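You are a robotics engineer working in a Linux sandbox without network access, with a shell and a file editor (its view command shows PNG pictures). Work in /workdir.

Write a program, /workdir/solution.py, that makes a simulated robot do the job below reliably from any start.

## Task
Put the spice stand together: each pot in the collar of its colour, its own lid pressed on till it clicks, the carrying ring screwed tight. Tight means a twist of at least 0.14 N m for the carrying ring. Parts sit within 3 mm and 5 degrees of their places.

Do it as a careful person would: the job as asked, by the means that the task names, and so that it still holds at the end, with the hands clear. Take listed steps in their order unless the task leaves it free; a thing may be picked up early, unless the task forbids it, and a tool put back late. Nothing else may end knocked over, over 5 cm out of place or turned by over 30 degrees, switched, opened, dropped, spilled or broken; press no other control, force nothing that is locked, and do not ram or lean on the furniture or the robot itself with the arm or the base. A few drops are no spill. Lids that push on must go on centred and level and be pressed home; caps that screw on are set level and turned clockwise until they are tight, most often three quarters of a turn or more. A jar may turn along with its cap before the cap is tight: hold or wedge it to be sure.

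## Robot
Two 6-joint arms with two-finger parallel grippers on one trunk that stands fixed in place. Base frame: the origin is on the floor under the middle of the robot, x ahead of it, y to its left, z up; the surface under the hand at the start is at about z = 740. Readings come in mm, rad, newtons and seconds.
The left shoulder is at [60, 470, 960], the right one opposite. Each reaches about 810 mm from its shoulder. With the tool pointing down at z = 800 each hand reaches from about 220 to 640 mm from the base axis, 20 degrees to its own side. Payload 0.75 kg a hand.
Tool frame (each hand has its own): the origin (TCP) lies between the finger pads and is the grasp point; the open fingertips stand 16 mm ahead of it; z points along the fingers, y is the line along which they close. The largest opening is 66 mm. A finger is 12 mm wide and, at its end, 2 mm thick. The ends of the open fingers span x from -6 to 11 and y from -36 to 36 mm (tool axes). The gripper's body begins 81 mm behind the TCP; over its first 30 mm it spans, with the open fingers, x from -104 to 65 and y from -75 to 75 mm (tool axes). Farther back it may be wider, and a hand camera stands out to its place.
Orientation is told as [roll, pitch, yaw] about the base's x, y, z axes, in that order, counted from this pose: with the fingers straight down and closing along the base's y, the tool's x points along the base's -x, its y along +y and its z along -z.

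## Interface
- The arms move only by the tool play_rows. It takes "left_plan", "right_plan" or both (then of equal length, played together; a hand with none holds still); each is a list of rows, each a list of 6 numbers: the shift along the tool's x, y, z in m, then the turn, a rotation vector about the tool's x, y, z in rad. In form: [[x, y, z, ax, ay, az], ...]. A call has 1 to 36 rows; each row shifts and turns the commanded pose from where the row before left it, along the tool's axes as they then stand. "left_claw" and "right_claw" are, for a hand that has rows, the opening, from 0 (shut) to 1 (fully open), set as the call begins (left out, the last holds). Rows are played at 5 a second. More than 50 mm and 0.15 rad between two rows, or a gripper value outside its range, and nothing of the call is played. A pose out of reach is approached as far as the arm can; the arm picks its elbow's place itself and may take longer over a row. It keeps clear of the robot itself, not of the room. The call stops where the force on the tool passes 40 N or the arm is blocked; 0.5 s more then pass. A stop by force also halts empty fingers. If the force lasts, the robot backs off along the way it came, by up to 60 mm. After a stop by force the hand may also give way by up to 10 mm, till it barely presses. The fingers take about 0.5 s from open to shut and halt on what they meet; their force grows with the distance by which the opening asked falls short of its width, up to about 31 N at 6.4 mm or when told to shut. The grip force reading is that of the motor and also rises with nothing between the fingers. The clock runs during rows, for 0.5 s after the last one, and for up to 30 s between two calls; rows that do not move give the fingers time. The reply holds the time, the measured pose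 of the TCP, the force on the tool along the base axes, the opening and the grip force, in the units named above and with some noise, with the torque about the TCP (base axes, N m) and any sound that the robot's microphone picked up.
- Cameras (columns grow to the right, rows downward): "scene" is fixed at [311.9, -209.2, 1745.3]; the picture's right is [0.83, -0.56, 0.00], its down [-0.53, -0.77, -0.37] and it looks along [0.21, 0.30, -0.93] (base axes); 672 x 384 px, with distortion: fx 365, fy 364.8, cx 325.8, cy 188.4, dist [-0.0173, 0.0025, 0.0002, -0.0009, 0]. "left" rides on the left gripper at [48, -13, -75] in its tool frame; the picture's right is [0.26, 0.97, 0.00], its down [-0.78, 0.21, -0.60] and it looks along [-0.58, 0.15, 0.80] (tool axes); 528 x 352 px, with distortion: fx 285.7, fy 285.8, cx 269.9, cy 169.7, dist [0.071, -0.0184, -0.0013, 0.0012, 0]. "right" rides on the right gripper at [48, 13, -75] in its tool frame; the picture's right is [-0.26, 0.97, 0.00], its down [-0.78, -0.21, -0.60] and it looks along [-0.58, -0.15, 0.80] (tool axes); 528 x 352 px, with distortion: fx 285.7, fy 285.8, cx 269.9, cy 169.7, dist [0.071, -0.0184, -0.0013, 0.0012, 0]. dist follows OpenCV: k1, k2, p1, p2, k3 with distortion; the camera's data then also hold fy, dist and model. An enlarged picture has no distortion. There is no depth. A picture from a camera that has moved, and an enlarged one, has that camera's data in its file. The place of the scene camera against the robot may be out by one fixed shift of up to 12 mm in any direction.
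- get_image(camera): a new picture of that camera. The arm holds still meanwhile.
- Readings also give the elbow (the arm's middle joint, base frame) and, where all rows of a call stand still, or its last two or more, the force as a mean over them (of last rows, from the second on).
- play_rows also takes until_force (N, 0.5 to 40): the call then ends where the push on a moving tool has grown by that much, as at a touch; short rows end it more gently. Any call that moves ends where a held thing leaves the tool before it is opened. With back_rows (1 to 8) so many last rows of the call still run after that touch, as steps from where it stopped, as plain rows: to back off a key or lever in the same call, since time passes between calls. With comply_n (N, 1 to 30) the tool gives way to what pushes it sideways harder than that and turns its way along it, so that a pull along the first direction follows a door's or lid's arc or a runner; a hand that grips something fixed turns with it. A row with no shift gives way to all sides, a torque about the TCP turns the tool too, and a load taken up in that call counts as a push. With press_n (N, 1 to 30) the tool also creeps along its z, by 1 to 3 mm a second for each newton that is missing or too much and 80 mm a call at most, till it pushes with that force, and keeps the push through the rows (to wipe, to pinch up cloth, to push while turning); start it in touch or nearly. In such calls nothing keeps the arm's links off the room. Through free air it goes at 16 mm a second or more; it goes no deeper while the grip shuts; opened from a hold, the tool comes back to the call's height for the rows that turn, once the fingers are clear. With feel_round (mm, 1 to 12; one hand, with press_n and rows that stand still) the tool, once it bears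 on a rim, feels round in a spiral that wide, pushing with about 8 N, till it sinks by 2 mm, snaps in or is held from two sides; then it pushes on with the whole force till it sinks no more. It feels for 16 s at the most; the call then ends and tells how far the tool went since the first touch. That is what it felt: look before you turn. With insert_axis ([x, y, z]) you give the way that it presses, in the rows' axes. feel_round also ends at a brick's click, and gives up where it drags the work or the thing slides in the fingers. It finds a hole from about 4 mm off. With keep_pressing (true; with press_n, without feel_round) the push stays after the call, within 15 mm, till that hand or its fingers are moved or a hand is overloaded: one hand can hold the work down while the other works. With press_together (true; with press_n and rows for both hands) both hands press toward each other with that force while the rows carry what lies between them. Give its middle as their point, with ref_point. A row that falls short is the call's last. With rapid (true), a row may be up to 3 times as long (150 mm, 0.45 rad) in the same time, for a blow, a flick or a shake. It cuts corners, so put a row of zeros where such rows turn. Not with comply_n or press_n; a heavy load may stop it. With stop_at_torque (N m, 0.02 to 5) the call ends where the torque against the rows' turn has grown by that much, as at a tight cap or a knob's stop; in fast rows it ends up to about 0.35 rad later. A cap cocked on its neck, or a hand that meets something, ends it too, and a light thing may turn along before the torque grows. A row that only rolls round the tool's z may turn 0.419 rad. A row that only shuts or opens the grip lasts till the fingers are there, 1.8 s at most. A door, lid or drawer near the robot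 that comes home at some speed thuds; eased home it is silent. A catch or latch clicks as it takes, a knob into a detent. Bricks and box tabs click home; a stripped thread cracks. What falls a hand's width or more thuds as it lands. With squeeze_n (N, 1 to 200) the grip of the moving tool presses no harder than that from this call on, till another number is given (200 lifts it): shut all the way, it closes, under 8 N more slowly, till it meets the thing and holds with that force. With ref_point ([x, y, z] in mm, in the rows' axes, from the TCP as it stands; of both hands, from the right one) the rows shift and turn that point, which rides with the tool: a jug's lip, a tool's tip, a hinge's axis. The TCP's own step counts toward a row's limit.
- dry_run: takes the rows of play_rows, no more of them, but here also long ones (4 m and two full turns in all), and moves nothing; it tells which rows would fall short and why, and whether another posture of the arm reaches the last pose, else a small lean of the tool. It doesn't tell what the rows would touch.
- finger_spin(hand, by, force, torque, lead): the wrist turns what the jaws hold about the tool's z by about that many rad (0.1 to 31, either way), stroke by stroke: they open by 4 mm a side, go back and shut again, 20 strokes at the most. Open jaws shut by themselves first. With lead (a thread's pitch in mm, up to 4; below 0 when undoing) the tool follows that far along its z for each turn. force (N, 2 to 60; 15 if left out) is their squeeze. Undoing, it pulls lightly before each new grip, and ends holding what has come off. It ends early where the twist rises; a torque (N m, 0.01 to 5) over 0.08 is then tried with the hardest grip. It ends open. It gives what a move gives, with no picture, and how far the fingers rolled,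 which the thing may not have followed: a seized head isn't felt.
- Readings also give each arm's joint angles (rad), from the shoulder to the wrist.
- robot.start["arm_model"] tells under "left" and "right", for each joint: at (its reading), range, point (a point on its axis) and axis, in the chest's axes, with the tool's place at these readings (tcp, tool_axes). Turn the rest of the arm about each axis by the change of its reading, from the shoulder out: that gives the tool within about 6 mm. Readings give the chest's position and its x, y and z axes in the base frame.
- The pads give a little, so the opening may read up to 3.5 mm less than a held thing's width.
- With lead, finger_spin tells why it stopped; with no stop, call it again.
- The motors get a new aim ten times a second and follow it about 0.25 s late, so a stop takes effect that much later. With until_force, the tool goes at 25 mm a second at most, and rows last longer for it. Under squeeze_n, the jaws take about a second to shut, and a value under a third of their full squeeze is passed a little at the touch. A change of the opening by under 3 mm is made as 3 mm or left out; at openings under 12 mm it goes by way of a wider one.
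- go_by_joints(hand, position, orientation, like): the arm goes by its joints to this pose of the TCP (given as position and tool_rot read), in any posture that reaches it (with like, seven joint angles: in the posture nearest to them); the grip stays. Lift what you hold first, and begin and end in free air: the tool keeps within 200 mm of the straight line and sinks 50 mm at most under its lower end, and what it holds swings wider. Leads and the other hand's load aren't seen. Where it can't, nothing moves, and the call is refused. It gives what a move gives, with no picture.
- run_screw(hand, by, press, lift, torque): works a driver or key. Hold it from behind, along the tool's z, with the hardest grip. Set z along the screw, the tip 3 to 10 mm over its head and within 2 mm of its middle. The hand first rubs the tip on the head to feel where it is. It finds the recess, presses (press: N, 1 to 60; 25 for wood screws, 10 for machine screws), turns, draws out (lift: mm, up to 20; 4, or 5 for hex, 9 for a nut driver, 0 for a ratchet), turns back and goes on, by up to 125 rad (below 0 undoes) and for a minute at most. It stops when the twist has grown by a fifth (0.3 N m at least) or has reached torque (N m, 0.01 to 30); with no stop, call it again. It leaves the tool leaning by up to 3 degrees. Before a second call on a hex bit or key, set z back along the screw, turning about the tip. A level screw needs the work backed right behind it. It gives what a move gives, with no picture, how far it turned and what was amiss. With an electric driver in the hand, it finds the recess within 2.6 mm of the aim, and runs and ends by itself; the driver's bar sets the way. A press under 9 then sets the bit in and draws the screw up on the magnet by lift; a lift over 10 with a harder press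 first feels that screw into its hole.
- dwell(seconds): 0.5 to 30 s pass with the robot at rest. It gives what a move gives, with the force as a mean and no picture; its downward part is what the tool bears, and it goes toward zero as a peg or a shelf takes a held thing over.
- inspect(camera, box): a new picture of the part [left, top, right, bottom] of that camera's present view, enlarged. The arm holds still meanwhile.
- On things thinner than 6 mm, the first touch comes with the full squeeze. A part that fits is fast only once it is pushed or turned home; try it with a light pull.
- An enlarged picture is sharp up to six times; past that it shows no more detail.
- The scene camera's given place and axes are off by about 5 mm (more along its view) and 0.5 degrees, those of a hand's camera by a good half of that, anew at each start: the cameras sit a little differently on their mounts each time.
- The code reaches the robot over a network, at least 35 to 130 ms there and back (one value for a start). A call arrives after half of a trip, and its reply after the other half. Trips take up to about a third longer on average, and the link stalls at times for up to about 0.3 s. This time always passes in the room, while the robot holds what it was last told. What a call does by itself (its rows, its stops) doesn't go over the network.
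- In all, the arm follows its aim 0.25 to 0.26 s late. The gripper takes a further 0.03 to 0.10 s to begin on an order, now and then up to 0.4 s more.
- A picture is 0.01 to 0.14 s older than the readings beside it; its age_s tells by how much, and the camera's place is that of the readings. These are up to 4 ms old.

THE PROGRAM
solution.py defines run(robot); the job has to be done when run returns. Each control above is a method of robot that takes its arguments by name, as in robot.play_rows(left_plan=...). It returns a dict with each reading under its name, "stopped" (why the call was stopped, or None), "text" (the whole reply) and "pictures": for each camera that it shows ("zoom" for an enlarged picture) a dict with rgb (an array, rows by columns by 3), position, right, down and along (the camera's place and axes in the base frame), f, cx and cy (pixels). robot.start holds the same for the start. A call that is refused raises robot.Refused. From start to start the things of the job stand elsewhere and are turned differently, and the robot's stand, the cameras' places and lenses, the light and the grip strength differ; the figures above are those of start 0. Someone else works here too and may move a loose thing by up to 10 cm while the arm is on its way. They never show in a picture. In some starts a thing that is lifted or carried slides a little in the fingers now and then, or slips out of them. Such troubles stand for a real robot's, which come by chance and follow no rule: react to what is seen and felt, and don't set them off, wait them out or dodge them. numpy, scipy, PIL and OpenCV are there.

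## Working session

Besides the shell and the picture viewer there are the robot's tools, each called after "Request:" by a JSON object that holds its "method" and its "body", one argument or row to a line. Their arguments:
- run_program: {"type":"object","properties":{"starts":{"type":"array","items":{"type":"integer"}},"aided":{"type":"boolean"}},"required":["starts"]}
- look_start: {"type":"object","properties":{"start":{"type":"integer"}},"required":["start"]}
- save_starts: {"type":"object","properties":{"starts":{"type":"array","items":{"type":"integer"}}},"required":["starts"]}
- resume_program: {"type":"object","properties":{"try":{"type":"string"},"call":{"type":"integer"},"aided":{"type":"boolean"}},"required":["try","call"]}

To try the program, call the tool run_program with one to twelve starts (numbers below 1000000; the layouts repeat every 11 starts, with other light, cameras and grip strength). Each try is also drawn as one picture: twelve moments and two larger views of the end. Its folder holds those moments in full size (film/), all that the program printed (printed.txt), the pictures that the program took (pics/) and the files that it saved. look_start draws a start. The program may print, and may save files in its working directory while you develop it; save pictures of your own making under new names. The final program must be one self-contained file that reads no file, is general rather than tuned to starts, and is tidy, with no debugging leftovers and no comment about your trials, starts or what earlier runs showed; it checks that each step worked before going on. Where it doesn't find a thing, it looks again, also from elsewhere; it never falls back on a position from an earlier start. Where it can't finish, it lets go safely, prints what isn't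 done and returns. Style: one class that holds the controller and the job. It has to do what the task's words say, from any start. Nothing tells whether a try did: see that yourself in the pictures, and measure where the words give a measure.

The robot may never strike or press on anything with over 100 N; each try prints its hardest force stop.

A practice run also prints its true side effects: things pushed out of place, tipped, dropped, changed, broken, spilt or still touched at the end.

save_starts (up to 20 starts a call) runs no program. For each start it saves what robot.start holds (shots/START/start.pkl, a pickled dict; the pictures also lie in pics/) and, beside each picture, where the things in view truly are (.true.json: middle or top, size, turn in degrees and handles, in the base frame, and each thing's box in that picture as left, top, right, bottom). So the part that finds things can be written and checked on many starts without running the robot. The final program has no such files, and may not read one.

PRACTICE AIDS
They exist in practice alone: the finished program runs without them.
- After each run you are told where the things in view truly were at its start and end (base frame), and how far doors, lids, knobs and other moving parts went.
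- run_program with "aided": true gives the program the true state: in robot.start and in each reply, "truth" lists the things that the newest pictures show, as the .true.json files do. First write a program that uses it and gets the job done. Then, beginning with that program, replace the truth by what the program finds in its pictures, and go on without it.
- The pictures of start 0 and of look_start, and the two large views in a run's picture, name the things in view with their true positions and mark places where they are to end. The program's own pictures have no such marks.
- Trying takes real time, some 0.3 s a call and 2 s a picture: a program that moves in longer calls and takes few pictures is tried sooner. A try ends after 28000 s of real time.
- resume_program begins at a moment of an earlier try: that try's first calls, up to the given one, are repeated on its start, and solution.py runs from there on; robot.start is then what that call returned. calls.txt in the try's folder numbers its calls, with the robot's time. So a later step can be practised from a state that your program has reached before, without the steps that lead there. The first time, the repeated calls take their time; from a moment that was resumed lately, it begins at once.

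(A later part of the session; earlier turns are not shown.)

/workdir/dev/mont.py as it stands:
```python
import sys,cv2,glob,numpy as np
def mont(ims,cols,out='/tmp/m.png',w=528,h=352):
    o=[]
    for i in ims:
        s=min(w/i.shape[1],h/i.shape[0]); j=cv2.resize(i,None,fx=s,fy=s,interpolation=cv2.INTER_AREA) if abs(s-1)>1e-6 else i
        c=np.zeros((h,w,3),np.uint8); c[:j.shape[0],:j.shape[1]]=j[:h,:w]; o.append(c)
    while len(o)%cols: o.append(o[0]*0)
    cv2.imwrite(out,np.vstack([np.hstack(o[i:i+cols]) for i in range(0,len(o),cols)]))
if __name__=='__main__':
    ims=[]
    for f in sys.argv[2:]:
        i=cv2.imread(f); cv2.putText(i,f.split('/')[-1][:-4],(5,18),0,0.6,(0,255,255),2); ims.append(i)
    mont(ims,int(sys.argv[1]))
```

Request:
{"method": "run_program", "body": {
  "starts": [1,2,3,5,6,7,8,9,15,21],
  "aided": true
}}

```text
start 1: the program ran to its end; ended at 1478 s after 909 calls; force stops 0; side effects: none; picture: runs/035_start1/film.png
truly, at the start (base frame, mm): round spice stand middle [546.0, 77.0, 766.0], turned -90.0 degrees; red spice pot middle [648.0, -55.0, 769.0], turned -179.0 degrees; green spice pot middle [600.0, 237.0, 769.0], turned -90.0 degrees; blue spice pot middle [661.0, -231.0, 769.0], turned 118.0 degrees; white spice pot middle [638.0, 343.0, 769.0], turned 145.0 degrees; red pot lid middle [476.0, 398.0, 764.0], turned -120.0 degrees; green pot lid middle [426.0, -110.0, 764.0], turned 110.0 degrees; blue pot lid middle [410.0, 262.0, 764.0], turned 42.0 degrees; white pot lid middle [440.0, -187.0, 764.0], turned -39.0 degrees; carrying ring middle [530.0, -298.0, 758.0], turned 22.0 degrees; grey felt board middle [546.0, 77.0, 750.0], turned -90.0 degrees
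truly, at the end (base frame, mm): round spice stand middle [534.0, 84.0, 766.0], turned -91.0 degrees; red spice pot middle [574.0, 122.0, 777.0], turned 171.0 degrees; green spice pot middle [573.0, 43.0, 777.0], turned -64.0 degrees; blue spice pot middle [493.0, 45.0, 777.0], turned 86.0 degrees; white spice pot middle [495.0, 124.0, 777.0], turned -113.0 degrees; red pot lid middle [574.0, 122.0, 805.0], turned -11.0 degrees; green pot lid middle [573.0, 43.0, 805.0], turned -13.0 degrees; blue pot lid middle [493.0, 45.0, 805.0], turned -63.0 degrees; white pot lid middle [495.0, 124.0, 805.0], turned 5.0 degrees; carrying ring middle [534.0, 84.0, 821.0], turned 119.0 degrees
   t83 #327 l <confirm green lid 0.23 e-20 [-1.6  1.4  0.5] tilt 1.9
   t85 #330 l <confirm green lid 0.13 e-35 [ 3.1  2.4 -9.8] tilt 1.2
   t87 #333 l <confirm green lid 0.13 e-43 [ 2.   3.9 -9.7] tilt 2.4
ADV green lid FAILED  #291 603
SURVEY #347 new: ['lid', 'ring'] lost: []
   t92 #358 l <grip white lid 0.38 e32 [-0.4 -0.4  0.8] tilt 1.3
NO GRIP white lid 358
ADV white lid FAILED  #353 654
   t97 #365 l <confirm green pot 0.22 e-33 [-1.5  2.7 -1.2] tilt 1.9
   t99 #368 l <confirm green pot 0.21 e-39 [-1.3  3.4 -1.9] tilt 0.9
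   t101 #371 l <confirm green pot 0.20 e-45 [-1.4  4.  -2.6] tilt 0.4
   t105 #375 l <confirm white pot 0.00 e0 [0. 0. 0.] tilt 0.0
AUDIT False 378
SURVEY #392 new: ['pot'] lost: []
   t111 #399 l <grip green pot 0.49 e83 [-0.1 -0.1 -0.6] tilt 56.6
   t120 #442 l <confirm green pot 0.44 e46 [-0.1  0.2  0.1] tilt 0.4
   t122 #445 l <confirm green pot 0.49 e80 [-1.8  0.7  5.1] tilt 0.2
ADV green pot FAILED  #394 757
SURVEY #462 new: ['pot', 'ring'] lost: []
   t135 #488 l <confirm green pot 0.49 e81 [-1.5  1.   5.2] tilt 0.2
ADV green pot FAILED  #467 831
SURVEY #510 new: ['pot'] lost: []
ADV green pot FAILED  #512 887
SURVEY #547 new: ['pot'] lost: []
ADV green pot FAILED  #549 940
SURVEY #585 new: ['pot'] lost: []
   t168 #601 l <confirm green pot 0.45 e49 [-0.7  0.7  2.9] tilt 4.1
   t170 #604 l <confirm green pot 0.45 e53 [ 1.4 -0.5  2.8] tilt 0.3
   t172 #610 l <grip white lid 0.46 e47 [-1.6  0.1 -0.7] tilt 2.3
NO GRIP white lid 620
ADV white lid FAILED  #605 1016
SURVEY #634 new: ['lid'] lost: []
   t208 #771 r _held<check_hold ring 0.37 e16 [-9.4  2.  -2.7] tilt 94.3
   t209 #774 r _held<check_hold ring 0.40 e14 [ 0.9 -0.1 -1.2] tilt 7.6
BACK True [-12.7   7.6]
The spice stand is put together.

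start 2: the program ran to its end; ended at 553 s after 580 calls; force stops 0; side effects: none; picture: runs/035_start2/film.png
truly, at the start (base frame, mm): round spice stand middle [536.0, 113.0, 766.0], turned -85.0 degrees; red spice pot middle [669.0, -50.0, 769.0], turned 105.0 degrees; green spice pot middle [680.0, 264.0, 769.0], turned -43.0 degrees; blue spice pot middle [521.0, -309.0, 765.0], turned -126.0 degrees; white spice pot middle [652.0, 350.0, 769.0], turned -19.0 degrees; red pot lid middle [476.0, 395.0, 764.0], turned 15.0 degrees; green pot lid middle [489.0, -207.0, 764.0], turned -31.0 degrees; blue pot lid middle [423.0, -31.0, 764.0], turned -163.0 degrees; white pot lid middle [423.0, -126.0, 764.0], turned -163.0 degrees; carrying ring middle [588.0, -266.0, 759.0], turned -100.0 degrees; grey felt board middle [559.0, 88.0, 750.0], turned -90.0 degrees
truly, at the end (base frame, mm): round spice stand middle [536.0, 113.0, 766.0], turned -85.0 degrees; red spice pot middle [571.0, 156.0, 777.0], turned 78.0 degrees; green spice pot middle [579.0, 77.0, 777.0], turned -128.0 degrees; blue spice pot middle [521.0, -309.0, 765.0], turned -125.0 degrees; white spice pot middle [492.0, 150.0, 777.0], turned 30.0 degrees; red pot lid middle [571.0, 156.0, 805.0], turned 139.0 degrees; green pot lid middle [579.0, 77.0, 805.0], turned 94.0 degrees; blue pot lid middle [422.0, -31.0, 764.0], turned -163.0 degrees; white pot lid middle [492.0, 150.0, 805.0], turned -39.0 degrees; carrying ring middle [588.0, -266.0, 759.0], turned -100.0 degrees
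NO GRIP blue pot 62
ADV blue pot FAILED  #60 106
SURVEY #79 new: [] lost: []
NO GRIP blue pot 79
ADV blue pot FAILED  #79 111
SURVEY #95 new: [] lost: []
NO GRIP blue pot 95
ADV blue pot FAILED  #95 115
SURVEY #111 new: [] lost: []
NO GRIP blue pot 111
ADV blue pot FAILED  #111 119
SURVEY #127 new: [] lost: []
NO GRIP blue pot 127
ADV blue pot FAILED  #127 124
SURVEY #143 new: [] lost: []
NO GRIP blue pot 143
ADV blue pot FAILED  #143 128
SURVEY #159 new: [] lost: []
NO GRIP blue pot 159
ADV blue pot FAILED  #159 132
SURVEY #175 new: [] lost: []
NO GRIP blue pot 175
ADV blue pot FAILED  #175 136
SURVEY #191 new: [] lost: []
NO GRIP blue pot 191
ADV blue pot FAILED  #191 140
SURVEY #207 new: [] lost: []
NO GRIP blue pot 207
ADV blue pot FAILED  #207 144
SURVEY #223 new: [] lost: []
NO GRIP ring 464
ADV ring FAILED  #464 498
SURVEY #481 new: [] lost: []
NO GRIP ring 481
ADV ring FAILED  #481 503
SURVEY #507 new: [] lost: []
NO GRIP ring 507
ADV ring FAILED  #507 519
SURVEY #523 new: [] lost: []
NO GRIP ring 523
ADV ring FAILED  #523 524
SURVEY #539 new: [] lost: []
NO GRIP ring 539
ADV ring FAILED  #539 529
SURVEY #555 new: [] lost: []
NO GRIP ring 555
ADV ring FAILED  #555 534
SURVEY #571 new: [] lost: []
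Not in place: blue pot, blue lid, ring

start 3: the program ran to its end; ended at 711 s after 633 calls; force stops 0; side effects: none; picture: runs/035_start3/film.png
truly, at the start (base frame, mm): round spice stand middle [560.0, 33.0, 766.0], turned 90.0 degrees; red spice pot middle [700.0, 202.0, 769.0], turned 76.0 degrees; green spice pot middle [588.0, 238.0, 769.0], turned -129.0 degrees; blue spice pot middle [579.0, -222.0, 769.0], turned 73.0 degrees; white spice pot middle [614.0, 360.0, 769.0], turned 84.0 degrees; red pot lid middle [464.0, 277.0, 764.0], turned 173.0 degrees; green pot lid middle [412.0, -184.0, 764.0], turned 40.0 degrees; blue pot lid middle [485.0, 376.0, 764.0], turned -140.0 degrees; white pot lid middle [488.0, -106.0, 764.0], turned -152.0 degrees; carrying ring middle [681.0, -224.0, 757.0], turned -140.0 degrees; grey felt board middle [559.0, 48.0, 750.0], turned -92.0 degrees
truly, at the end (base frame, mm): round spice stand middle [495.0, 105.0, 766.0], turned 86.0 degrees; red spice pot middle [453.0, 68.0, 777.0], turned 163.0 degrees; green spice pot middle [459.0, 148.0, 777.0], turned -25.0 degrees; blue spice pot middle [537.0, 142.0, 777.0], turned -97.0 degrees; white spice pot middle [532.0, 63.0, 777.0], turned -66.0 degrees; red pot lid middle [453.0, 68.0, 805.0], turned 66.0 degrees; green pot lid middle [453.0, 143.0, 802.0], turned -139.0 degrees; blue pot lid middle [537.0, 142.0, 805.0], turned 66.0 degrees; white pot lid middle [532.0, 63.0, 805.0], turned 157.0 degrees; carrying ring middle [681.0, -224.0, 757.0], turned -140.0 degrees
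   !! 395 play_rows 573.7 ['stopped in row 10 (left hand): the held thing left the tool; the commanded pose is now the measured one']
ADV green lid FAILED  #379 574
SURVEY #413 new: ['lid'] lost: []
   t106 #418 l <locate green lid 0.46 e52 [-0.   0.2  0.6] tilt 1.4
   t107 #421 l <grip green lid 0.46 e48 [ 0.3 -0.3 -0.1] tilt 2.3
ADV green lid FAILED  #416 625
SURVEY #462 new: [] lost: []
   t118 #464 l <locate green lid 0.45 e43 [ -9.    4.4 -18.4] tilt 25.2
NO GRIP green lid 464
ADV green lid FAILED  #462 640
SURVEY #479 new: [] lost: []
NO GRIP green lid 479
ADV green lid FAILED  #479 645
SURVEY #493 new: [] lost: []
NO GRIP green lid 493
ADV green lid FAILED  #493 648
SURVEY #507 new: [] lost: []
NO GRIP green lid 507
ADV green lid FAILED  #507 652
SURVEY #521 new: [] lost: []
NO GRIP ring 521
ADV ring FAILED  #521 656
SURVEY #535 new: [] lost: []
NO GRIP ring 535
ADV ring FAILED  #535 661
SURVEY #560 new: [] lost: []
NO GRIP ring 560
ADV ring FAILED  #560 674
SURVEY #574 new: [] lost: []
NO GRIP ring 574
ADV ring FAILED  #574 678
SURVEY #588 new: [] lost: []
NO GRIP ring 588
ADV ring FAILED  #588 682
SURVEY #602 new: [] lost: []
NO GRIP ring 602
ADV ring FAILED  #602 687
SURVEY #616 new: [] lost: []
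BACK False [-65.4  70.3]
BACK False [-65.2  70.5]
BACK False [-65.1  70.3]
Not in place: green lid, ring

start 5: the program ran to its end; ended at 840 s after 545 calls; force stops 0; side effects: none; picture: runs/035_start5/film.png
truly, at the start (base frame, mm): round spice stand middle [543.0, 13.0, 766.0], turned -88.0 degrees; red spice pot middle [672.0, 68.0, 769.0], turned -94.0 degrees; green spice pot middle [635.0, -131.0, 769.0], turned 99.0 degrees; blue spice pot middle [624.0, -349.0, 769.0], turned 89.0 degrees; white spice pot middle [531.0, 352.0, 769.0], turned -127.0 degrees; red pot lid middle [456.0, 245.0, 764.0], turned -171.0 degrees; green pot lid middle [460.0, -276.0, 764.0], turned 166.0 degrees; blue pot lid middle [417.0, 161.0, 764.0], turned 112.0 degrees; white pot lid middle [404.0, -150.0, 764.0], turned -130.0 degrees; carrying ring middle [525.0, -151.0, 759.0], turned -72.0 degrees; grey felt board middle [543.0, 13.0, 750.0], turned -88.0 degrees
truly, at the end (base frame, mm): round spice stand middle [540.0, 26.0, 766.0], turned -86.0 degrees; red spice pot middle [577.0, 68.0, 777.0], turned -167.0 degrees; green spice pot middle [581.0, -12.0, 777.0], turned 135.0 degrees; blue spice pot middle [502.0, -16.0, 777.0], turned 81.0 degrees; white spice pot middle [497.0, 63.0, 777.0], turned -154.0 degrees; red pot lid middle [577.0, 68.0, 805.0], turned -79.0 degrees; green pot lid middle [581.0, -12.0, 805.0], turned 65.0 degrees; blue pot lid middle [502.0, -16.0, 805.0], turned -50.0 degrees; white pot lid middle [497.0, 63.0, 805.0], turned 7.0 degrees; carrying ring middle [540.0, 26.0, 821.0], turned -131.0 degrees
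   t113 #430 l <grip ring 0.48 e62 [ 0.1  0.3 -1. ] tilt 0.3
   t127 #526 l <locate stand 0.45 e241 [ 0.9  1.5 -1.3] tilt 0.7
BACK True [-5.5  8.4]
   t138 #538 l <confirm green lid 0.00 e0 [-0.  0.  0.] tilt 0.0
   t140 #541 l <confirm green lid 0.00 e0 [0. 0. 0.] tilt 0.0
The spice stand is put together.

start 6: the program ran to its end; ended at 864 s after 547 calls; force stops 0; side effects: none; picture: runs/035_start6/film.png
truly, at the start (base frame, mm): round spice stand middle [560.0, 75.0, 766.0], turned -90.0 degrees; red spice pot middle [593.0, -100.0, 769.0], turned -114.0 degrees; green spice pot middle [587.0, 212.0, 769.0], turned -78.0 degrees; blue spice pot middle [672.0, -214.0, 769.0], turned 43.0 degrees; white spice pot middle [554.0, 415.0, 769.0], turned 39.0 degrees; red pot lid middle [419.0, 317.0, 764.0], turned -173.0 degrees; green pot lid middle [512.0, -322.0, 760.0], turned 68.0 degrees; blue pot lid middle [459.0, 389.0, 764.0], turned 157.0 degrees; white pot lid middle [482.0, -150.0, 764.0], turned 47.0 degrees; carrying ring middle [617.0, -312.0, 754.0], turned 67.0 degrees; grey felt board middle [560.0, 75.0, 750.0], turned -90.0 degrees
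truly, at the end (base frame, mm): round spice stand middle [552.0, 83.0, 766.0], turned -95.0 degrees; red spice pot middle [594.0, 120.0, 777.0], turned 14.0 degrees; green spice pot middle [588.0, 40.0, 777.0], turned -143.0 degrees; blue spice pot middle [508.0, 47.0, 777.0], turned 69.0 degrees; white spice pot middle [515.0, 126.0, 777.0], turned -10.0 degrees; red pot lid middle [594.0, 120.0, 805.0], turned 78.0 degrees; green pot lid middle [588.0, 40.0, 805.0], turned -144.0 degrees; blue pot lid middle [508.0, 47.0, 805.0], turned 63.0 degrees; white pot lid middle [515.0, 126.0, 805.0], turned 87.0 degrees; carrying ring middle [552.0, 83.0, 821.0], turned -34.0 degrees
BACK True [-9.4  9.7]
The spice stand is put together.

start 7: the program ran to its end; ended at 886 s after 602 calls; force stops 0; side effects: none; picture: runs/035_start7/film.png
truly, at the start (base frame, mm): round spice stand middle [551.0, 22.0, 766.0], turned -91.0 degrees; red spice pot middle [601.0, -176.0, 769.0], turned 82.0 degrees; green spice pot middle [609.0, 216.0, 769.0], turned -100.0 degrees; blue spice pot middle [571.0, -373.0, 765.0], turned 21.0 degrees; white spice pot middle [541.0, 306.0, 769.0], turned 115.0 degrees; red pot lid middle [428.0, 195.0, 764.0], turned -10.0 degrees; green pot lid middle [446.0, -107.0, 764.0], turned 173.0 degrees; blue pot lid middle [459.0, 300.0, 764.0], turned 46.0 degrees; white pot lid middle [475.0, -367.0, 761.0], turned -168.0 degrees; carrying ring middle [587.0, -279.0, 759.0], turned -155.0 degrees; grey felt board middle [551.0, 22.0, 750.0], turned -91.0 degrees
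truly, at the end (base frame, mm): round spice stand middle [552.0, 40.0, 766.0], turned -93.0 degrees; red spice pot middle [593.0, 77.0, 777.0], turned 81.0 degrees; green spice pot middle [589.0, -2.0, 777.0], turned -105.0 degrees; blue spice pot middle [510.0, 2.0, 777.0], turned -162.0 degrees; white spice pot middle [515.0, 82.0, 777.0], turned 98.0 degrees; red pot lid middle [593.0, 77.0, 805.0], turned 1.0 degrees; green pot lid middle [589.0, -2.0, 805.0], turned 155.0 degrees; blue pot lid middle [510.0, 2.0, 805.0], turned 103.0 degrees; white pot lid middle [515.0, 82.0, 805.0], turned -5.0 degrees; carrying ring middle [552.0, 40.0, 821.0], turned 148.0 degrees
BACK True [-1.5 19. ]
The spice stand is put together.

start 8: the program ran to its end; ended at 928 s after 603 calls; force stops 0; side effects: none; picture: runs/035_start8/film.png
truly, at the start (base frame, mm): round spice stand middle [537.0, 50.0, 766.0], turned -92.0 degrees; red spice pot middle [638.0, -129.0, 769.0], turned 137.0 degrees; green spice pot middle [596.0, 208.0, 769.0], turned -92.0 degrees; blue spice pot middle [636.0, -282.0, 769.0], turned -171.0 degrees; white spice pot middle [543.0, 285.0, 769.0], turned 3.0 degrees; red pot lid middle [401.0, 232.0, 764.0], turned -145.0 degrees; green pot lid middle [438.0, -229.0, 764.0], turned -142.0 degrees; blue pot lid middle [478.0, 256.0, 764.0], turned -92.0 degrees; white pot lid middle [407.0, -84.0, 764.0], turned -51.0 degrees; carrying ring middle [628.0, -209.0, 759.0], turned 133.0 degrees; grey felt board middle [537.0, 50.0, 750.0], turned -92.0 degrees
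truly, at the end (base frame, mm): round spice stand middle [529.0, 60.0, 766.0], turned -95.0 degrees; red spice pot middle [571.0, 96.0, 777.0], turned -167.0 degrees; green spice pot middle [565.0, 18.0, 777.0], turned 140.0 degrees; blue spice pot middle [487.0, 25.0, 777.0], turned -161.0 degrees; white spice pot middle [493.0, 103.0, 777.0], turned -16.0 degrees; red pot lid middle [571.0, 96.0, 805.0], turned 91.0 degrees; green pot lid middle [565.0, 18.0, 805.0], turned 105.0 degrees; blue pot lid middle [487.0, 25.0, 805.0], turned 174.0 degrees; white pot lid middle [493.0, 103.0, 805.0], turned 49.0 degrees; carrying ring middle [529.0, 60.0, 821.0], turned 115.0 degrees
NO GRIP red pot 155
ADV red pot FAILED  #142 236
SURVEY #171 new: ['pot'] lost: []
   !! 298 play_rows 443.7 ['stopped in row 5 (right hand): the held thing left the tool; the commanded pose is now the measured one']
ADV green lid FAILED  #288 444
SURVEY #317 new: ['lid'] lost: []
BACK True [-10.5  10.7]
The spice stand is put together.

start 9: the program ran to its end; ended at 856 s after 582 calls; force stops 0; side effects: none; picture: runs/035_start9/film.png
truly, at the start (base frame, mm): round spice stand middle [552.0, 100.0, 766.0], turned -6.0 degrees; red spice pot middle [611.0, -48.0, 769.0], turned -88.0 degrees; green spice pot middle [622.0, 274.0, 769.0], turned 101.0 degrees; blue spice pot middle [605.0, -286.0, 765.0], turned 93.0 degrees; white spice pot middle [568.0, 357.0, 769.0], turned -122.0 degrees; red pot lid middle [476.0, 421.0, 764.0], turned -176.0 degrees; green pot lid middle [423.0, -180.0, 764.0], turned 112.0 degrees; blue pot lid middle [443.0, 241.0, 764.0], turned 85.0 degrees; white pot lid middle [414.0, -38.0, 764.0], turned 7.0 degrees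; carrying ring middle [522.0, -135.0, 759.0], turned -8.0 degrees; grey felt board middle [551.0, 110.0, 750.0], turned -88.0 degrees
truly, at the end (base frame, mm): round spice stand middle [543.0, 111.0, 766.0], turned -4.0 degrees; red spice pot middle [506.0, 154.0, 777.0], turned 74.0 degrees; green spice pot middle [586.0, 147.0, 777.0], turned 76.0 degrees; blue spice pot middle [581.0, 68.0, 777.0], turned 175.0 degrees; white spice pot middle [501.0, 74.0, 777.0], turned -154.0 degrees; red pot lid middle [506.0, 154.0, 805.0], turned 169.0 degrees; green pot lid middle [586.0, 147.0, 805.0], turned 18.0 degrees; blue pot lid middle [581.0, 68.0, 805.0], turned -51.0 degrees; white pot lid middle [501.0, 74.0, 805.0], turned 78.0 degrees; carrying ring middle [543.0, 111.0, 821.0], turned -19.0 degrees
   !! 159 play_rows 252.0 ['stopped in row 7 (left hand): the held thing left the tool; the commanded pose is now the measured one']
ADV green pot FAILED  #148 252
SURVEY #175 new: ['pot'] lost: []
BACK True [-10.3  11.4]
The spice stand is put together.

start 15: the program ran to its end; ended at 851 s after 546 calls; force stops 0; side effects: none; picture: runs/035_start15/film.png
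truly, at the start (base frame, mm): round spice stand middle [560.0, 25.0, 766.0], turned -90.0 degrees; red spice pot middle [588.0, 205.0, 769.0], turned 55.0 degrees; green spice pot middle [690.0, 214.0, 769.0], turned -137.0 degrees; blue spice pot middle [530.0, -207.0, 769.0], turned 93.0 degrees; white spice pot middle [600.0, 297.0, 769.0], turned 139.0 degrees; red pot lid middle [430.0, 181.0, 764.0], turned 148.0 degrees; green pot lid middle [487.0, -288.0, 764.0], turned -24.0 degrees; blue pot lid middle [437.0, 281.0, 764.0], turned 49.0 degrees; white pot lid middle [439.0, -178.0, 764.0], turned 57.0 degrees; carrying ring middle [614.0, -292.0, 759.0], turned 154.0 degrees; grey felt board middle [560.0, 25.0, 750.0], turned -90.0 degrees
truly, at the end (base frame, mm): round spice stand middle [556.0, 42.0, 766.0], turned -89.0 degrees; red spice pot middle [595.0, 83.0, 777.0], turned 101.0 degrees; green spice pot middle [597.0, 4.0, 777.0], turned 178.0 degrees; blue spice pot middle [516.0, 2.0, 777.0], turned -154.0 degrees; white spice pot middle [515.0, 81.0, 777.0], turned 110.0 degrees; red pot lid middle [595.0, 83.0, 805.0], turned -92.0 degrees; green pot lid middle [597.0, 4.0, 805.0], turned 95.0 degrees; blue pot lid middle [516.0, 2.0, 805.0], turned -55.0 degrees; white pot lid middle [515.0, 81.0, 805.0], turned 162.0 degrees; carrying ring middle [556.0, 42.0, 821.0], turned 120.0 degrees
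BACK True [-5.1 16.1]
The spice stand is put together.

start 21: the program ran to its end; ended at 731 s after 486 calls; force stops 0; side effects: none; picture: runs/035_start21/film.png
truly, at the start (base frame, mm): round spice stand middle [539.0, 115.0, 766.0], turned -94.0 degrees; red spice pot middle [685.0, 129.0, 769.0], turned -101.0 degrees; green spice pot middle [639.0, 295.0, 769.0], turned 63.0 degrees; blue spice pot middle [594.0, -108.0, 769.0], turned -92.0 degrees; white spice pot middle [540.0, 461.0, 769.0], turned 80.0 degrees; red pot lid middle [422.0, 401.0, 764.0], turned 105.0 degrees; green pot lid middle [486.0, -50.0, 764.0], turned -23.0 degrees; blue pot lid middle [472.0, 294.0, 764.0], turned -25.0 degrees; white pot lid middle [443.0, -218.0, 764.0], turned -134.0 degrees; carrying ring middle [654.0, -149.0, 759.0], turned -24.0 degrees; grey felt board middle [549.0, 139.0, 750.0], turned -92.0 degrees
truly, at the end (base frame, mm): round spice stand middle [516.0, 135.0, 766.0], turned -95.0 degrees; red spice pot middle [559.0, 171.0, 777.0], turned -78.0 degrees; green spice pot middle [552.0, 92.0, 777.0], turned 25.0 degrees; blue spice pot middle [472.0, 100.0, 777.0], turned -37.0 degrees; white spice pot middle [481.0, 178.0, 777.0], turned 44.0 degrees; red pot lid middle [559.0, 171.0, 805.0], turned -36.0 degrees; green pot lid middle [552.0, 92.0, 805.0], turned 18.0 degrees; blue pot lid middle [472.0, 100.0, 805.0], turned 45.0 degrees; white pot lid middle [481.0, 178.0, 805.0], turned -79.0 degrees; carrying ring middle [516.0, 135.0, 821.0], turned 129.0 degrees
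The spice stand is put together.
```

```bash
cd /workdir; head -42 runs/035_start2/detail.txt | cut -c1-250
```

```text
   t0 #9 s <find_stand stand 0.64 e832 [-3.6  0.4 12.8] tilt 0.3
   t1 #11 l rate_mount<calibrate fingers 0.98 e65 [-0.4 -0.6 -5.9] tilt 170.7
   t2 #12 l <calibrate stand 0.77 e886 [-6.6 -2.7  0.1] tilt 0.9
   t3 #14 l <calibrate stand 0.77 e926 [ 0.2 -0.3  0.5] tilt 0.3
   t4 #16 l <calibrate stand 0.78 e927 [ 0.2  0.2 -0.3] tilt 0.1
cal left True [-0.4  0.2 -0.2  1.3 -0.2  0.3] [0.5 0.4 0.2] [0.6 0.7 5.8]
   t5 #19 r rate_mount<calibrate fingers 0.98 e64 [ 0.7 -2.1 -0.5] tilt 156.0
   t6 #20 r <calibrate stand 0.76 e827 [-0.   3.5 -1.1] tilt 1.3
   t7 #22 r <calibrate stand 0.76 e804 [-0.7  1.2  1.3] tilt 0.4
   t8 #24 r <calibrate stand 0.77 e852 [-0.2 -0.3 -0.4] tilt 0.5
cal right True [-1.   0.1 -0.6  1.6  0.6  0.1] [-1.4  1.1 -0.7] [-0.3  1.5  0.5]
checkpoint 25
   t9 #27 s <locate stand 0.80 e1259 [-0.1  0.   0.2] tilt 0.3
   cand pot False 6s [(243, [655.0, 352.0, 761.0], 0), (242, [651.0, 350.0, 774.0], 1), (236, [679.0, -50.0, 766.0], 1), (220, [682.0, 265.0, 770.0], 1), (138, [426.0, -29.0, 779.0], 16), (136, [431.0, -123.0, 773.0], 19)]
   cand lid False 7s [(244, [429.0, -33.0, 766.0], 0), (227, [432.0, -129.0, 765.0], 1), (225, [499.0, -207.0, 769.0], 0), (224, [476.0, 393.0, 764.0], 0), (221, [501.0, -213.0, 755.0], 1), (122, [656.0, 353.0, 781.0], 4)]
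   cand ring False 13s [(163, [606.0, -275.0, 741.0], 98), (158, [600.0, -266.0, 760.0], 96)]
   cand pot True 5s [(179, [677.0, -49.0, 770.0], 1), (126, [495.0, 74.0, 805.0], 6), (111, [563.0, 157.0, 819.0], 22), (107, [573.0, 80.0, 804.0], 20), (97, [428.0, -31.0, 769.0], 15), (85, [577.0, 80.0, 793.0], 10)]
   cand lid True 6s [(183, [430.0, -34.0, 764.0], 0), (83, [496.0, 73.0, 819.0], 1), (71, [572.0, 80.0, 801.0], 178), (69, [563.0, 156.0, 821.0], 1), (63, [478.0, 149.0, 871.0], 160), (50, [665.0, -42.0, 773.0], 157)]
   cand ring True 7s [(40, [468.0, 66.0, 812.0], 11)]
SURVEY #41 new:  lost: []
    [('p', [655.0, 352.0, 761.0], 0), ('p', [679.0, -50.0, 766.0], 0), ('p', [682.0, 265.0, 770.0], 0), ('p', [495.0, 74.0, 805.0], 6), ('l', [429.0, -33.0, 766.0], 0), ('l', [432.0, -129.0, 765.0], 0), ('l', [499.0, -207.0, 769.0], 0), ('l', [476.0,
   t10 #43 r <locate ring 0.79 e180 [-14.6   6.5  18.3] tilt 95.6
   t11 #45 r <locate lid 0.87 e217 [-6.8  0.4 -4. ] tilt 0.3
   t12 #47 r <locate lid 0.86 e212 [-5.6  3.3  0. ] tilt 0.3
   t13 #49 r <locate pot 0.86 e237 [-5.  -2.8  3.5] tilt 0.5
   t14 #51 r <locate lid 0.87 e215 [-3.7  3.3 -1.7] tilt 0.2
   t15 #54 l <locate pot 0.50 e94 [ -4.2   4.  -27.9] tilt 5.2
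   t16 #56 l <locate pot 0.85 e244 [ 3.  -1.1 -2.2] tilt 0.6
   t17 #58 l <locate pot 0.85 e237 [ 2.1 -1.8  7.1] tilt 0.3
   t18 #60 l <locate lid 0.89 e219 [6.8 1.9 0.8] tilt 0.1
collars ['white', 'red', 'green', 'blue'] [[5.0, 2.0, -7.0], [43.0, -17.0, -26.0], [-19.0, 30.0, -10.0], [-25.0, -6.0, 31.0]]
    white pot True [657.3 350.7 768. ] tilt 0 [[ 15.   3. -19.]] [2.7]
    red pot True [673.4 -52.5 769.1] tilt 0 [[ 58. -23. -35.]] [5.6]
    green pot True [684.3 264.4 767.9] tilt 0 [[ -6.  24. -18.]] [2.5]
    blue pot True [490.6  78.1 778.3] tilt 5 [[ 14.   2. -15.]] [1.2]
    blue lid True [425.6 -30.2 764.4] tilt 0 [[-28.  -6.  34.]] [21.8]
    white lid True [ 426.3 -125.6  765. ] tilt 0 [[-2.  1.  0.]] [21.7]
    green lid True [ 491.6 -206.9  765.2] tilt 0 [[-20.  30. -10.]] [22.8]
    red lid True [482.4 395.  764.7] tilt 0 [[ 60. -21. -39.]] [21.3]
    ring True [ 591.6 -268.3  758.3] tilt 96 [] []
   t19 #62 l <locate blue pot 0.52 e82 [  5.5  -2.  -11.3] tilt 3.2
NO GRIP blue pot 62
```

```bash
cd /workdir; awk '/checkpoint 291/{f=1} f' runs/035_start1/detail.txt | cut -c1-150 | head -36
```

```text
checkpoint 291
   t75 #294 l <locate green lid 0.89 e195 [ 0.6  2.2 -1.2] tilt 0.1
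   t76 #297 l <grip green lid 0.93 e207 [-0.5  0.3 -0.1] tilt 0.1
gripped green lid left cost 3.8 tilt 30 w 13.8 miss [-0.7 -0.9 -2. ] [ 0.4  0.1 -0. ] F [-2.8  3.6  2. ] call 301
   t77 #303 l _held<check_hold green lid 0.90 e108 [ 0.7 -0.4 -0.7] tilt 0.3
   t78 #306 l <look stand 0.84 e374 [0.1 0.3 0.1] tilt 0.1
   t79 #307 l _held<check_hold green lid 0.92 e110 [-0. -0.  0.] tilt 0.2
   t80 #309 l <look stand 0.82 e340 [-0.   0.5 -0. ] tilt 0.3
   t81 #310 l _held<check_hold green lid 0.91 e109 [-0.   0.   0.1] tilt 0.3
   hover [ 0.6 -0.4  7.1] F [-9.7 11.2  0.4] Mz -0.1 w 13.8  315
   down [-0.6 -0.6  3.3] F [  9.9 -12.3  -3.6] Mz 0.05 w 13.8  316
   press [-0.6 -0.6  3.3] F [  9.9 -12.3  -3.6] Mz 0.05 w 13.8  316
   press [-1.4  0.5  1.8] F [ 12.5 -10.9  -1.1] Mz 0.04 w 13.8  317
   press [-3.   0.5  2.3] F [13.3 -8.1  3.1] Mz -0.03 w 13.8  318
   press [-6.  -0.4  2. ] F [ 8.9 -4.2  5.9] Mz -0.12 w 14.1  319
   press [-8.2 -1.3  1.9] F [10.2 -5.1  9.4] Mz -0.08 w 14.1  320
   !! 321 play_rows 589.9 ['heard: snap']
   press [-14.4  -3.   -0.5] F [ 4.7  1.1 12.3] Mz -0.1 w 14.1 snap 321
   t82 #326 l <confirm stand 0.81 e566 [-0.5 -0.1 -0.6] tilt 0.2
   t83 #327 l <confirm green lid 0.23 e-20 [-1.6  1.4  0.5] tilt 1.9
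   t84 #329 l <confirm stand 0.66 e489 [ 0.8 -0.5  0.1] tilt 0.3
   t85 #330 l <confirm green lid 0.13 e-35 [ 3.1  2.4 -9.8] tilt 1.2
   t86 #332 l <confirm stand 0.65 e474 [-0.1 -0.1 -0.1] tilt 0.2
   t87 #333 l <confirm green lid 0.13 e-43 [ 2.   3.9 -9.7] tilt 2.4
ADV green lid FAILED  #291 603
checkpoint 334
   t88 #336 s <locate stand 0.77 e1469 [ 0.8 -0.  -0.8] tilt 0.4
   cand lid False 6s [(238, [478.0, 401.0, 769.0], 0), (227, [483.0, 403.0, 752.0], 1), (137, [449.0, -187.0, 753.0], 1), (133, [444.0, -180.0, 774.0]
   cand ring False 7s [(84, [535.0, -294.0, 757.0], 96)]
   cand lid True 5s [(176, [464.0, 73.0, 802.0], 0), (111, [548.0, 151.0, 787.0], 1), (105, [469.0, 151.0, 791.0], 2), (68, [531.0, 157.0, 768.0], 151
   cand ring True 6s [(44, [527.0, 107.0, 795.0], 101), (44, [435.0, 175.0, 813.0], 23), (42, [522.0, 110.0, 814.0], 110), (40, [498.0, 188.0, 811.0],
SURVEY #347 new: ['lid', 'ring'] lost: []
    [('l', [548.0, 151.0, 787.0], 0), ('r', [535.0, -294.0, 757.0], 96)]
   t89 #349 r <locate ring 0.59 e106 [ 3.4 -0.1  0.8] tilt 95.1
   t90 #353 l <locate green lid 0.53 e85 [-5.2  1.3 15.1] tilt 1.3
collars ['white', 'red', 'green', 'blue'] [[1.0, 1.0, -2.0], [18.0, -6.0, -12.0], [-9.0, 16.0, -7.0], [-10.0, -3.0, 13.0]]
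```

```bash
cd /workdir; python3 dev/mont.py 3 runs/035_start1/t08{1,2,3,4}.jpg runs/035_start1/t090.jpg runs/035_start1/t092.jpg; awk '$1>=315 && $1<=325' runs/035_start1/joints.txt | sed 's/<advance.*aim/ aim/' | cut -c1-230
```

```text
315 580.2 l edge_over<settle<enter aim [-0.844  0.969  0.847  0.501  1.132  1.847] q [-0.845  0.972  0.867  0.503  1.129  1.843] p [534.6  70.  826.1] F [-9.7 11.2  0.4] M [-13. -11. -10.] w 13.8
316 582.8 l glide<enter aim [-0.84   0.917  0.889  0.504  1.102  1.829] q [-0.845  0.969  0.888  0.503  1.11   1.833] p [533.4  70.1 822.3] F [  9.9 -12.3  -3.6] M [ 7. 16.  5.] w 13.8
317 584.2 l press<press_on aim [-0.84   0.925  0.894  0.472  1.105  1.829] q [-0.838  0.965  0.89   0.48   1.108  1.831] p [533.1  71.4 821. ] F [ 12.5 -10.9  -1.1] M [16. -4.  4.] w 13.8
318 585.7 l press<press_on aim [-0.84   0.933  0.899  0.441  1.107  1.829] q [-0.833  0.955  0.906  0.461  1.1    1.831] p [531.8  72.  821.7] F [13.3 -8.1  3.1] M [ 14. -13.  -3.] w 13.8
319 587.1 l press<press_on aim [-0.84   0.941  0.904  0.412  1.11   1.828] q [-0.829  0.951  0.906  0.433  1.101  1.833] p [529.4  71.5 821.5] F [ 8.9 -4.2  5.9] M [ -2. -26. -12.] w 14.1
320 588.5 l press<press_on aim [-0.84   0.95   0.909  0.384  1.113  1.828] q [-0.827  0.948  0.908  0.414  1.105  1.829] p [527.6  70.9 821.5] F [10.2 -5.1  9.4] M [  0. -33.  -8.] w 14.1
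321 589.9 l press<press_on aim [-0.84   0.958  0.914  0.357  1.116  1.828] q [-0.827  0.944  0.913  0.382  1.11   1.833] p [522.2  69.6 819.2] F [ 4.7  1.1 12.3] M [ -1. -41. -10.] w 14.1
322 592.1 l press_on aim [-0.84   0.917  0.889  0.504  1.102  1.829] q [-0.841  0.948  0.909  0.496  1.107  1.831] p [532.3  72.  827.6] F [-1.3  1.6 -3.5] M [ 4. 12.  4.] w 13.8
323 593.8 l wait<let_go aim [-0.84   0.917  0.889  0.504  1.102  1.829] q [-0.841  0.948  0.897  0.497  1.11   1.831] p [534.3  70.1 831.4] F [-3.8  4.6 -2.5] M [-19.  -2.  -4.] w 36.0
324 595.0 l glide<let_go aim [-0.861  0.839  0.928  0.498  1.14   1.822] q [-0.859  0.888  0.925  0.494  1.14   1.831] p [523.8  67.6 856.8] F [  9.7 -11.1  -2.1] M [-10. -10.  -9.] w 36.0
325 596.4 l glide<let_go aim [-0.868  0.802  0.904  0.487  1.19   1.848] q [-0.866  0.848  0.923  0.483  1.187  1.847] p [517.7  68.4 879.7] F [-0.2  1.9 -4.4] M [-10. -15.  -8.] w 36.0
```

View /tmp/m.png

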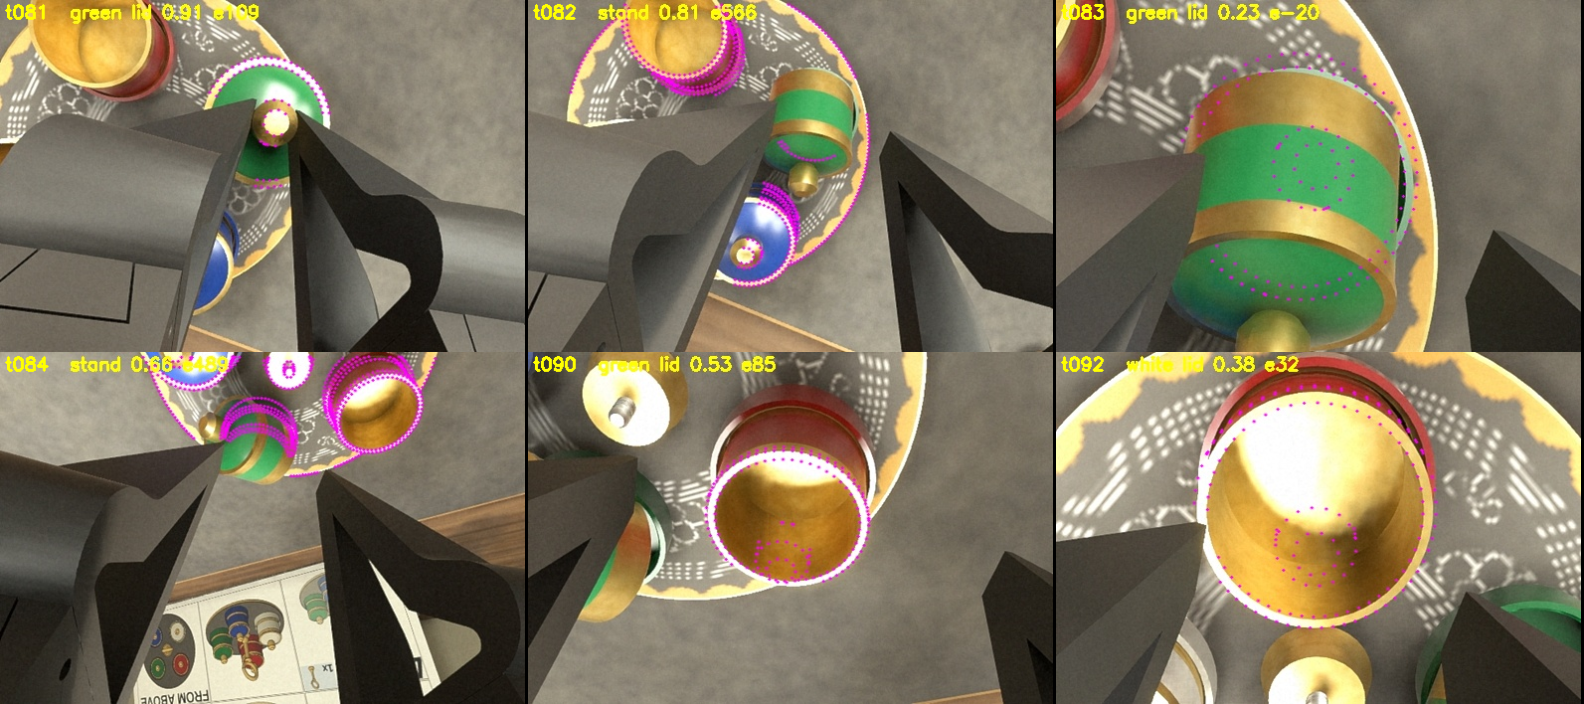

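```bash
cd /workdir; cat > dev/stat.py <<'E'
import re,sys,glob,collections,numpy as np
sc=collections.defaultdict(list); pr=[]
for f in sum([glob.glob('/workdir/runs/%s_start*/detail.txt'%r) for r in sys.argv[1:]],[]):
    L=open(f).read().split('\n'); tilt=None; cur=[]
    for l in L:
        m=re.match(r'\s+t\d+ #\d+ (\w) (\S+) (?:\w+ )?(pot|lid|ring|stand) ([\d.]+) e',l)
        if m: sc[m.group(3),m.group(2),'s' if m.group(1)=='s' else 'h'].append(float(m.group(4)))
        m=re.match(r'gripped .*lid.* tilt (\d+)',l)
        if m: tilt=int(m.group(1))
        m=re.match(r'\s+press \[(.*?)\]',l)
        if m: cur.append(np.array(m.group(1).split(),float))
        elif cur and '!!' not in l: pr.append((tilt,len(cur)-1,round(max(np.hypot(*c[:2]) for c in cur),1))); cur=[]
for k,v in sorted(sc.items()): v=np.sort(v); print(k,len(v),'low',v[:9],'p25/med',np.percentile(v,[25,50]).round(2))
print([(a,b,float(c)) for a,b,c in sorted(pr)])
E
mv dev/stat.py dev/stats.py; python3 dev/stats.py 033 035; awk '/checkpoint 379/{f=1} f' runs/035_start3/detail.txt | grep -v "cand\|True \[" | cut -c1-130 | head -52 | awk 'NR<22 || NR>42'; python3 dev/mont.py 3 runs/035_start3/t{106,107,118}.jpg
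```

```text
('lid', '<confirm', 'h') 103 low [0.   0.   0.13 0.13 0.23 0.62 0.66 0.66 0.67] p25/med [0.75 0.81]
('lid', '<grip', 'h') 66 low [0.38 0.46 0.46 0.72 0.74 0.77 0.77 0.77 0.79] p25/med [0.85 0.88]
('lid', '<locate', 'h') 135 low [0.45 0.46 0.51 0.52 0.52 0.53 0.61 0.62 0.65] p25/med [0.82 0.85]
('lid', '_held<check_hold', 'h') 172 low [0.58 0.6  0.64 0.67 0.67 0.71 0.73 0.73 0.73] p25/med [0.82 0.86]
('pot', '<confirm', 'h') 75 low [0.   0.2  0.21 0.22 0.44 0.45 0.45 0.49 0.49] p25/med [0.74 0.81]
('pot', '<grip', 'h') 68 low [0.04 0.04 0.49 0.52 0.57 0.62 0.63 0.68 0.68] p25/med [0.74 0.81]
('pot', '<locate', 'h') 139 low [0.5  0.52 0.57 0.57 0.58 0.58 0.59 0.59 0.59] p25/med [0.78 0.8 ]
('pot', '_held<check_hold', 'h') 175 low [0.58 0.58 0.58 0.6  0.6  0.61 0.64 0.65 0.66] p25/med [0.76 0.82]
('ring', '<confirm', 'h') 19 low [0.55 0.56 0.56 0.61 0.62 0.62 0.63 0.63 0.65] p25/med [0.62 0.65]
('ring', '<grip', 'h') 28 low [0.48 0.52 0.57 0.6  0.61 0.62 0.64 0.65 0.67] p25/med [0.65 0.72]
('ring', '<locate', 'h') 61 low [0.57 0.59 0.61 0.62 0.62 0.63 0.64 0.64 0.66] p25/med [0.69 0.74]
('ring', '_held<check_hold', 'h') 67 low [0.37 0.4  0.6  0.61 0.62 0.64 0.64 0.64 0.65] p25/med [0.69 0.74]
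('stand', '<calibrate', 'h') 78 low [0.65 0.67 0.67 0.67 0.68 0.68 0.69 0.69 0.69] p25/med [0.71 0.74]
('stand', '<confirm', 'h') 197 low [0.61 0.64 0.65 0.65 0.65 0.66 0.66 0.67 0.67] p25/med [0.73 0.76]
('stand', '<find_stand', 's') 13 low [0.64 0.73 0.74 0.75 0.77 0.78 0.78 0.78 0.79] p25/med [0.75 0.78]
('stand', '<grip', 'h') 28 low [0.56 0.67 0.69 0.7  0.7  0.72 0.72 0.72 0.72] p25/med [0.72 0.73]
('stand', '<locate', 'h') 92 low [0.45 0.51 0.53 0.53 0.57 0.64 0.66 0.66 0.66] p25/med [0.7  0.73]
('stand', '<locate', 's') 60 low [0.72 0.73 0.74 0.76 0.76 0.77 0.78 0.78 0.79] p25/med [0.8  0.82]
('stand', '<look', 'h') 226 low [0.62 0.63 0.64 0.64 0.65 0.66 0.68 0.68 0.68] p25/med [0.74 0.78]
('stand', '<regrip', 'h') 62 low [0.69 0.69 0.69 0.71 0.71 0.71 0.71 0.72 0.72] p25/med [0.73 0.75]
[(4, 1, 0.6), (4, 7, 3.2), (5, 1, 0.4), (5, 1, 0.5), (5, 1, 0.5), (5, 1, 0.7), (5, 1, 0.7), (5, 1, 0.8), (5, 1, 0.9), (5, 1, 0.9), (5, 1, 1.1), (5, 2, 0.7), (5, 2, 0.7), (5, 2, 0.8), (5, 2, 0.9), (5, 2, 1.2), (5, 2, 1.3), (5, 2, 1.4), (5, 3, 0.7), (5, 4, 1.4), (5, 6, 2.2), (5, 6, 2.7), (5, 7, 0.6), (5, 7, 5.4), (5, 8, 4.1), (5, 9, 4.4), (10, 1, 0.5), (10, 2, 1.1), (10, 3, 1.4), (15, 2, 0.7), (15, 2, 0.9), (15, 2, 0.9), (15, 6, 5.2), (20, 2, 0.7), (20, 3, 2.6), (25, 1, 1.1), (25, 2, 1.4), (27, 1, 1.2), (30, 1, 0.8), (30, 5, 14.7), (35, 1, 1.1), (35, 1, 1.3), (35, 1, 2.3), (35, 2, 3.1), (35, 3, 2.2), (40, 1, 0.9), (40, 1, 2.0), (40, 2, 1.3), (40, 2, 3.8), (40, 3, 3.4)]
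checkpoint 379
   t101 #383 l <locate green lid 0.84 e200 [-1.5  1.2  1. ] tilt 0.2
   t102 #386 l <grip green lid 0.86 e193 [ 0.1  0.1 -0.1] tilt 0.3
gripped green lid left cost 0.8 tilt 5 w 13.6 miss [ 0.1 -0.6  2.4] [-0.1  0.2  0.2] F [-1.9  2.3  0.7] call 392
   t103 #394 l _held<check_hold green lid 0.94 e115 [ 0.1 -0.   1.1] tilt 0.1
   !! 395 play_rows 573.7 ['stopped in row 10 (left hand): the held thing left the tool; the commanded pose is now the measured on
ADV green lid FAILED  #379 574
checkpoint 399
   t104 #401 s <locate stand 0.81 e1641 [ 0.9  0.7 -0. ] tilt 0.5
SURVEY #413 new: ['lid'] lost: []
    [('l', [463.0, 149.0, 793.0], 0)]
   t105 #416 l <locate green lid 0.51 e53 [-2.4  0.9  8.6] tilt 1.1
collars ['green', 'blue', 'white', 'red'] [[-17.0, 28.0, -10.0], [-21.0, -7.0, 28.0], [5.0, 2.0, -7.0], [43.0, -17.0, -26.0]]
   t106 #418 l <locate green lid 0.46 e52 [-0.   0.2  0.6] tilt 1.4
   t107 #421 l <grip green lid 0.46 e48 [ 0.3 -0.3 -0.1] tilt 2.3
gripped green lid left cost 1.4 tilt 4 w 16.3 miss [ 0.4 -1.1  3.5] [-0.7 -0.2  0.3] F [-2.7 -0.5 11.1] call 425
   press [ 0.8 -1.6 -2.8] F [-2.7 -0.5 11.1] Mz -0.08 w 16.3  425
   press [ 2.3 -0.9 -1.2] F [-4.4  2.9 14.3] Mz -0.1 w 14.3  426
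   press [ 3.1 -0.6 -1.1] F [ 5.1 -5.4 20.3] Mz -0.06 w 13.6  427
   press [ 3.  -0.6 -1. ] F [-8.2  4.  17.7] Mz 0.01 w 13.6  428
   press [ 3.  -0.5 -1.1] F [-4.4  0.3 20. ] Mz 0.02 w 13.5  429
    []
   t118 #464 l <locate green lid 0.45 e43 [ -9.    4.4 -18.4] tilt 25.2
NO GRIP green lid 464
ADV green lid FAILED  #462 640
checkpoint 465
   t119 #467 s <locate stand 0.83 e1684 [-0.1  0.1  0.5] tilt 0.2
SURVEY #479 new: [] lost: []
    []
NO GRIP green lid 479
ADV green lid FAILED  #479 645
```

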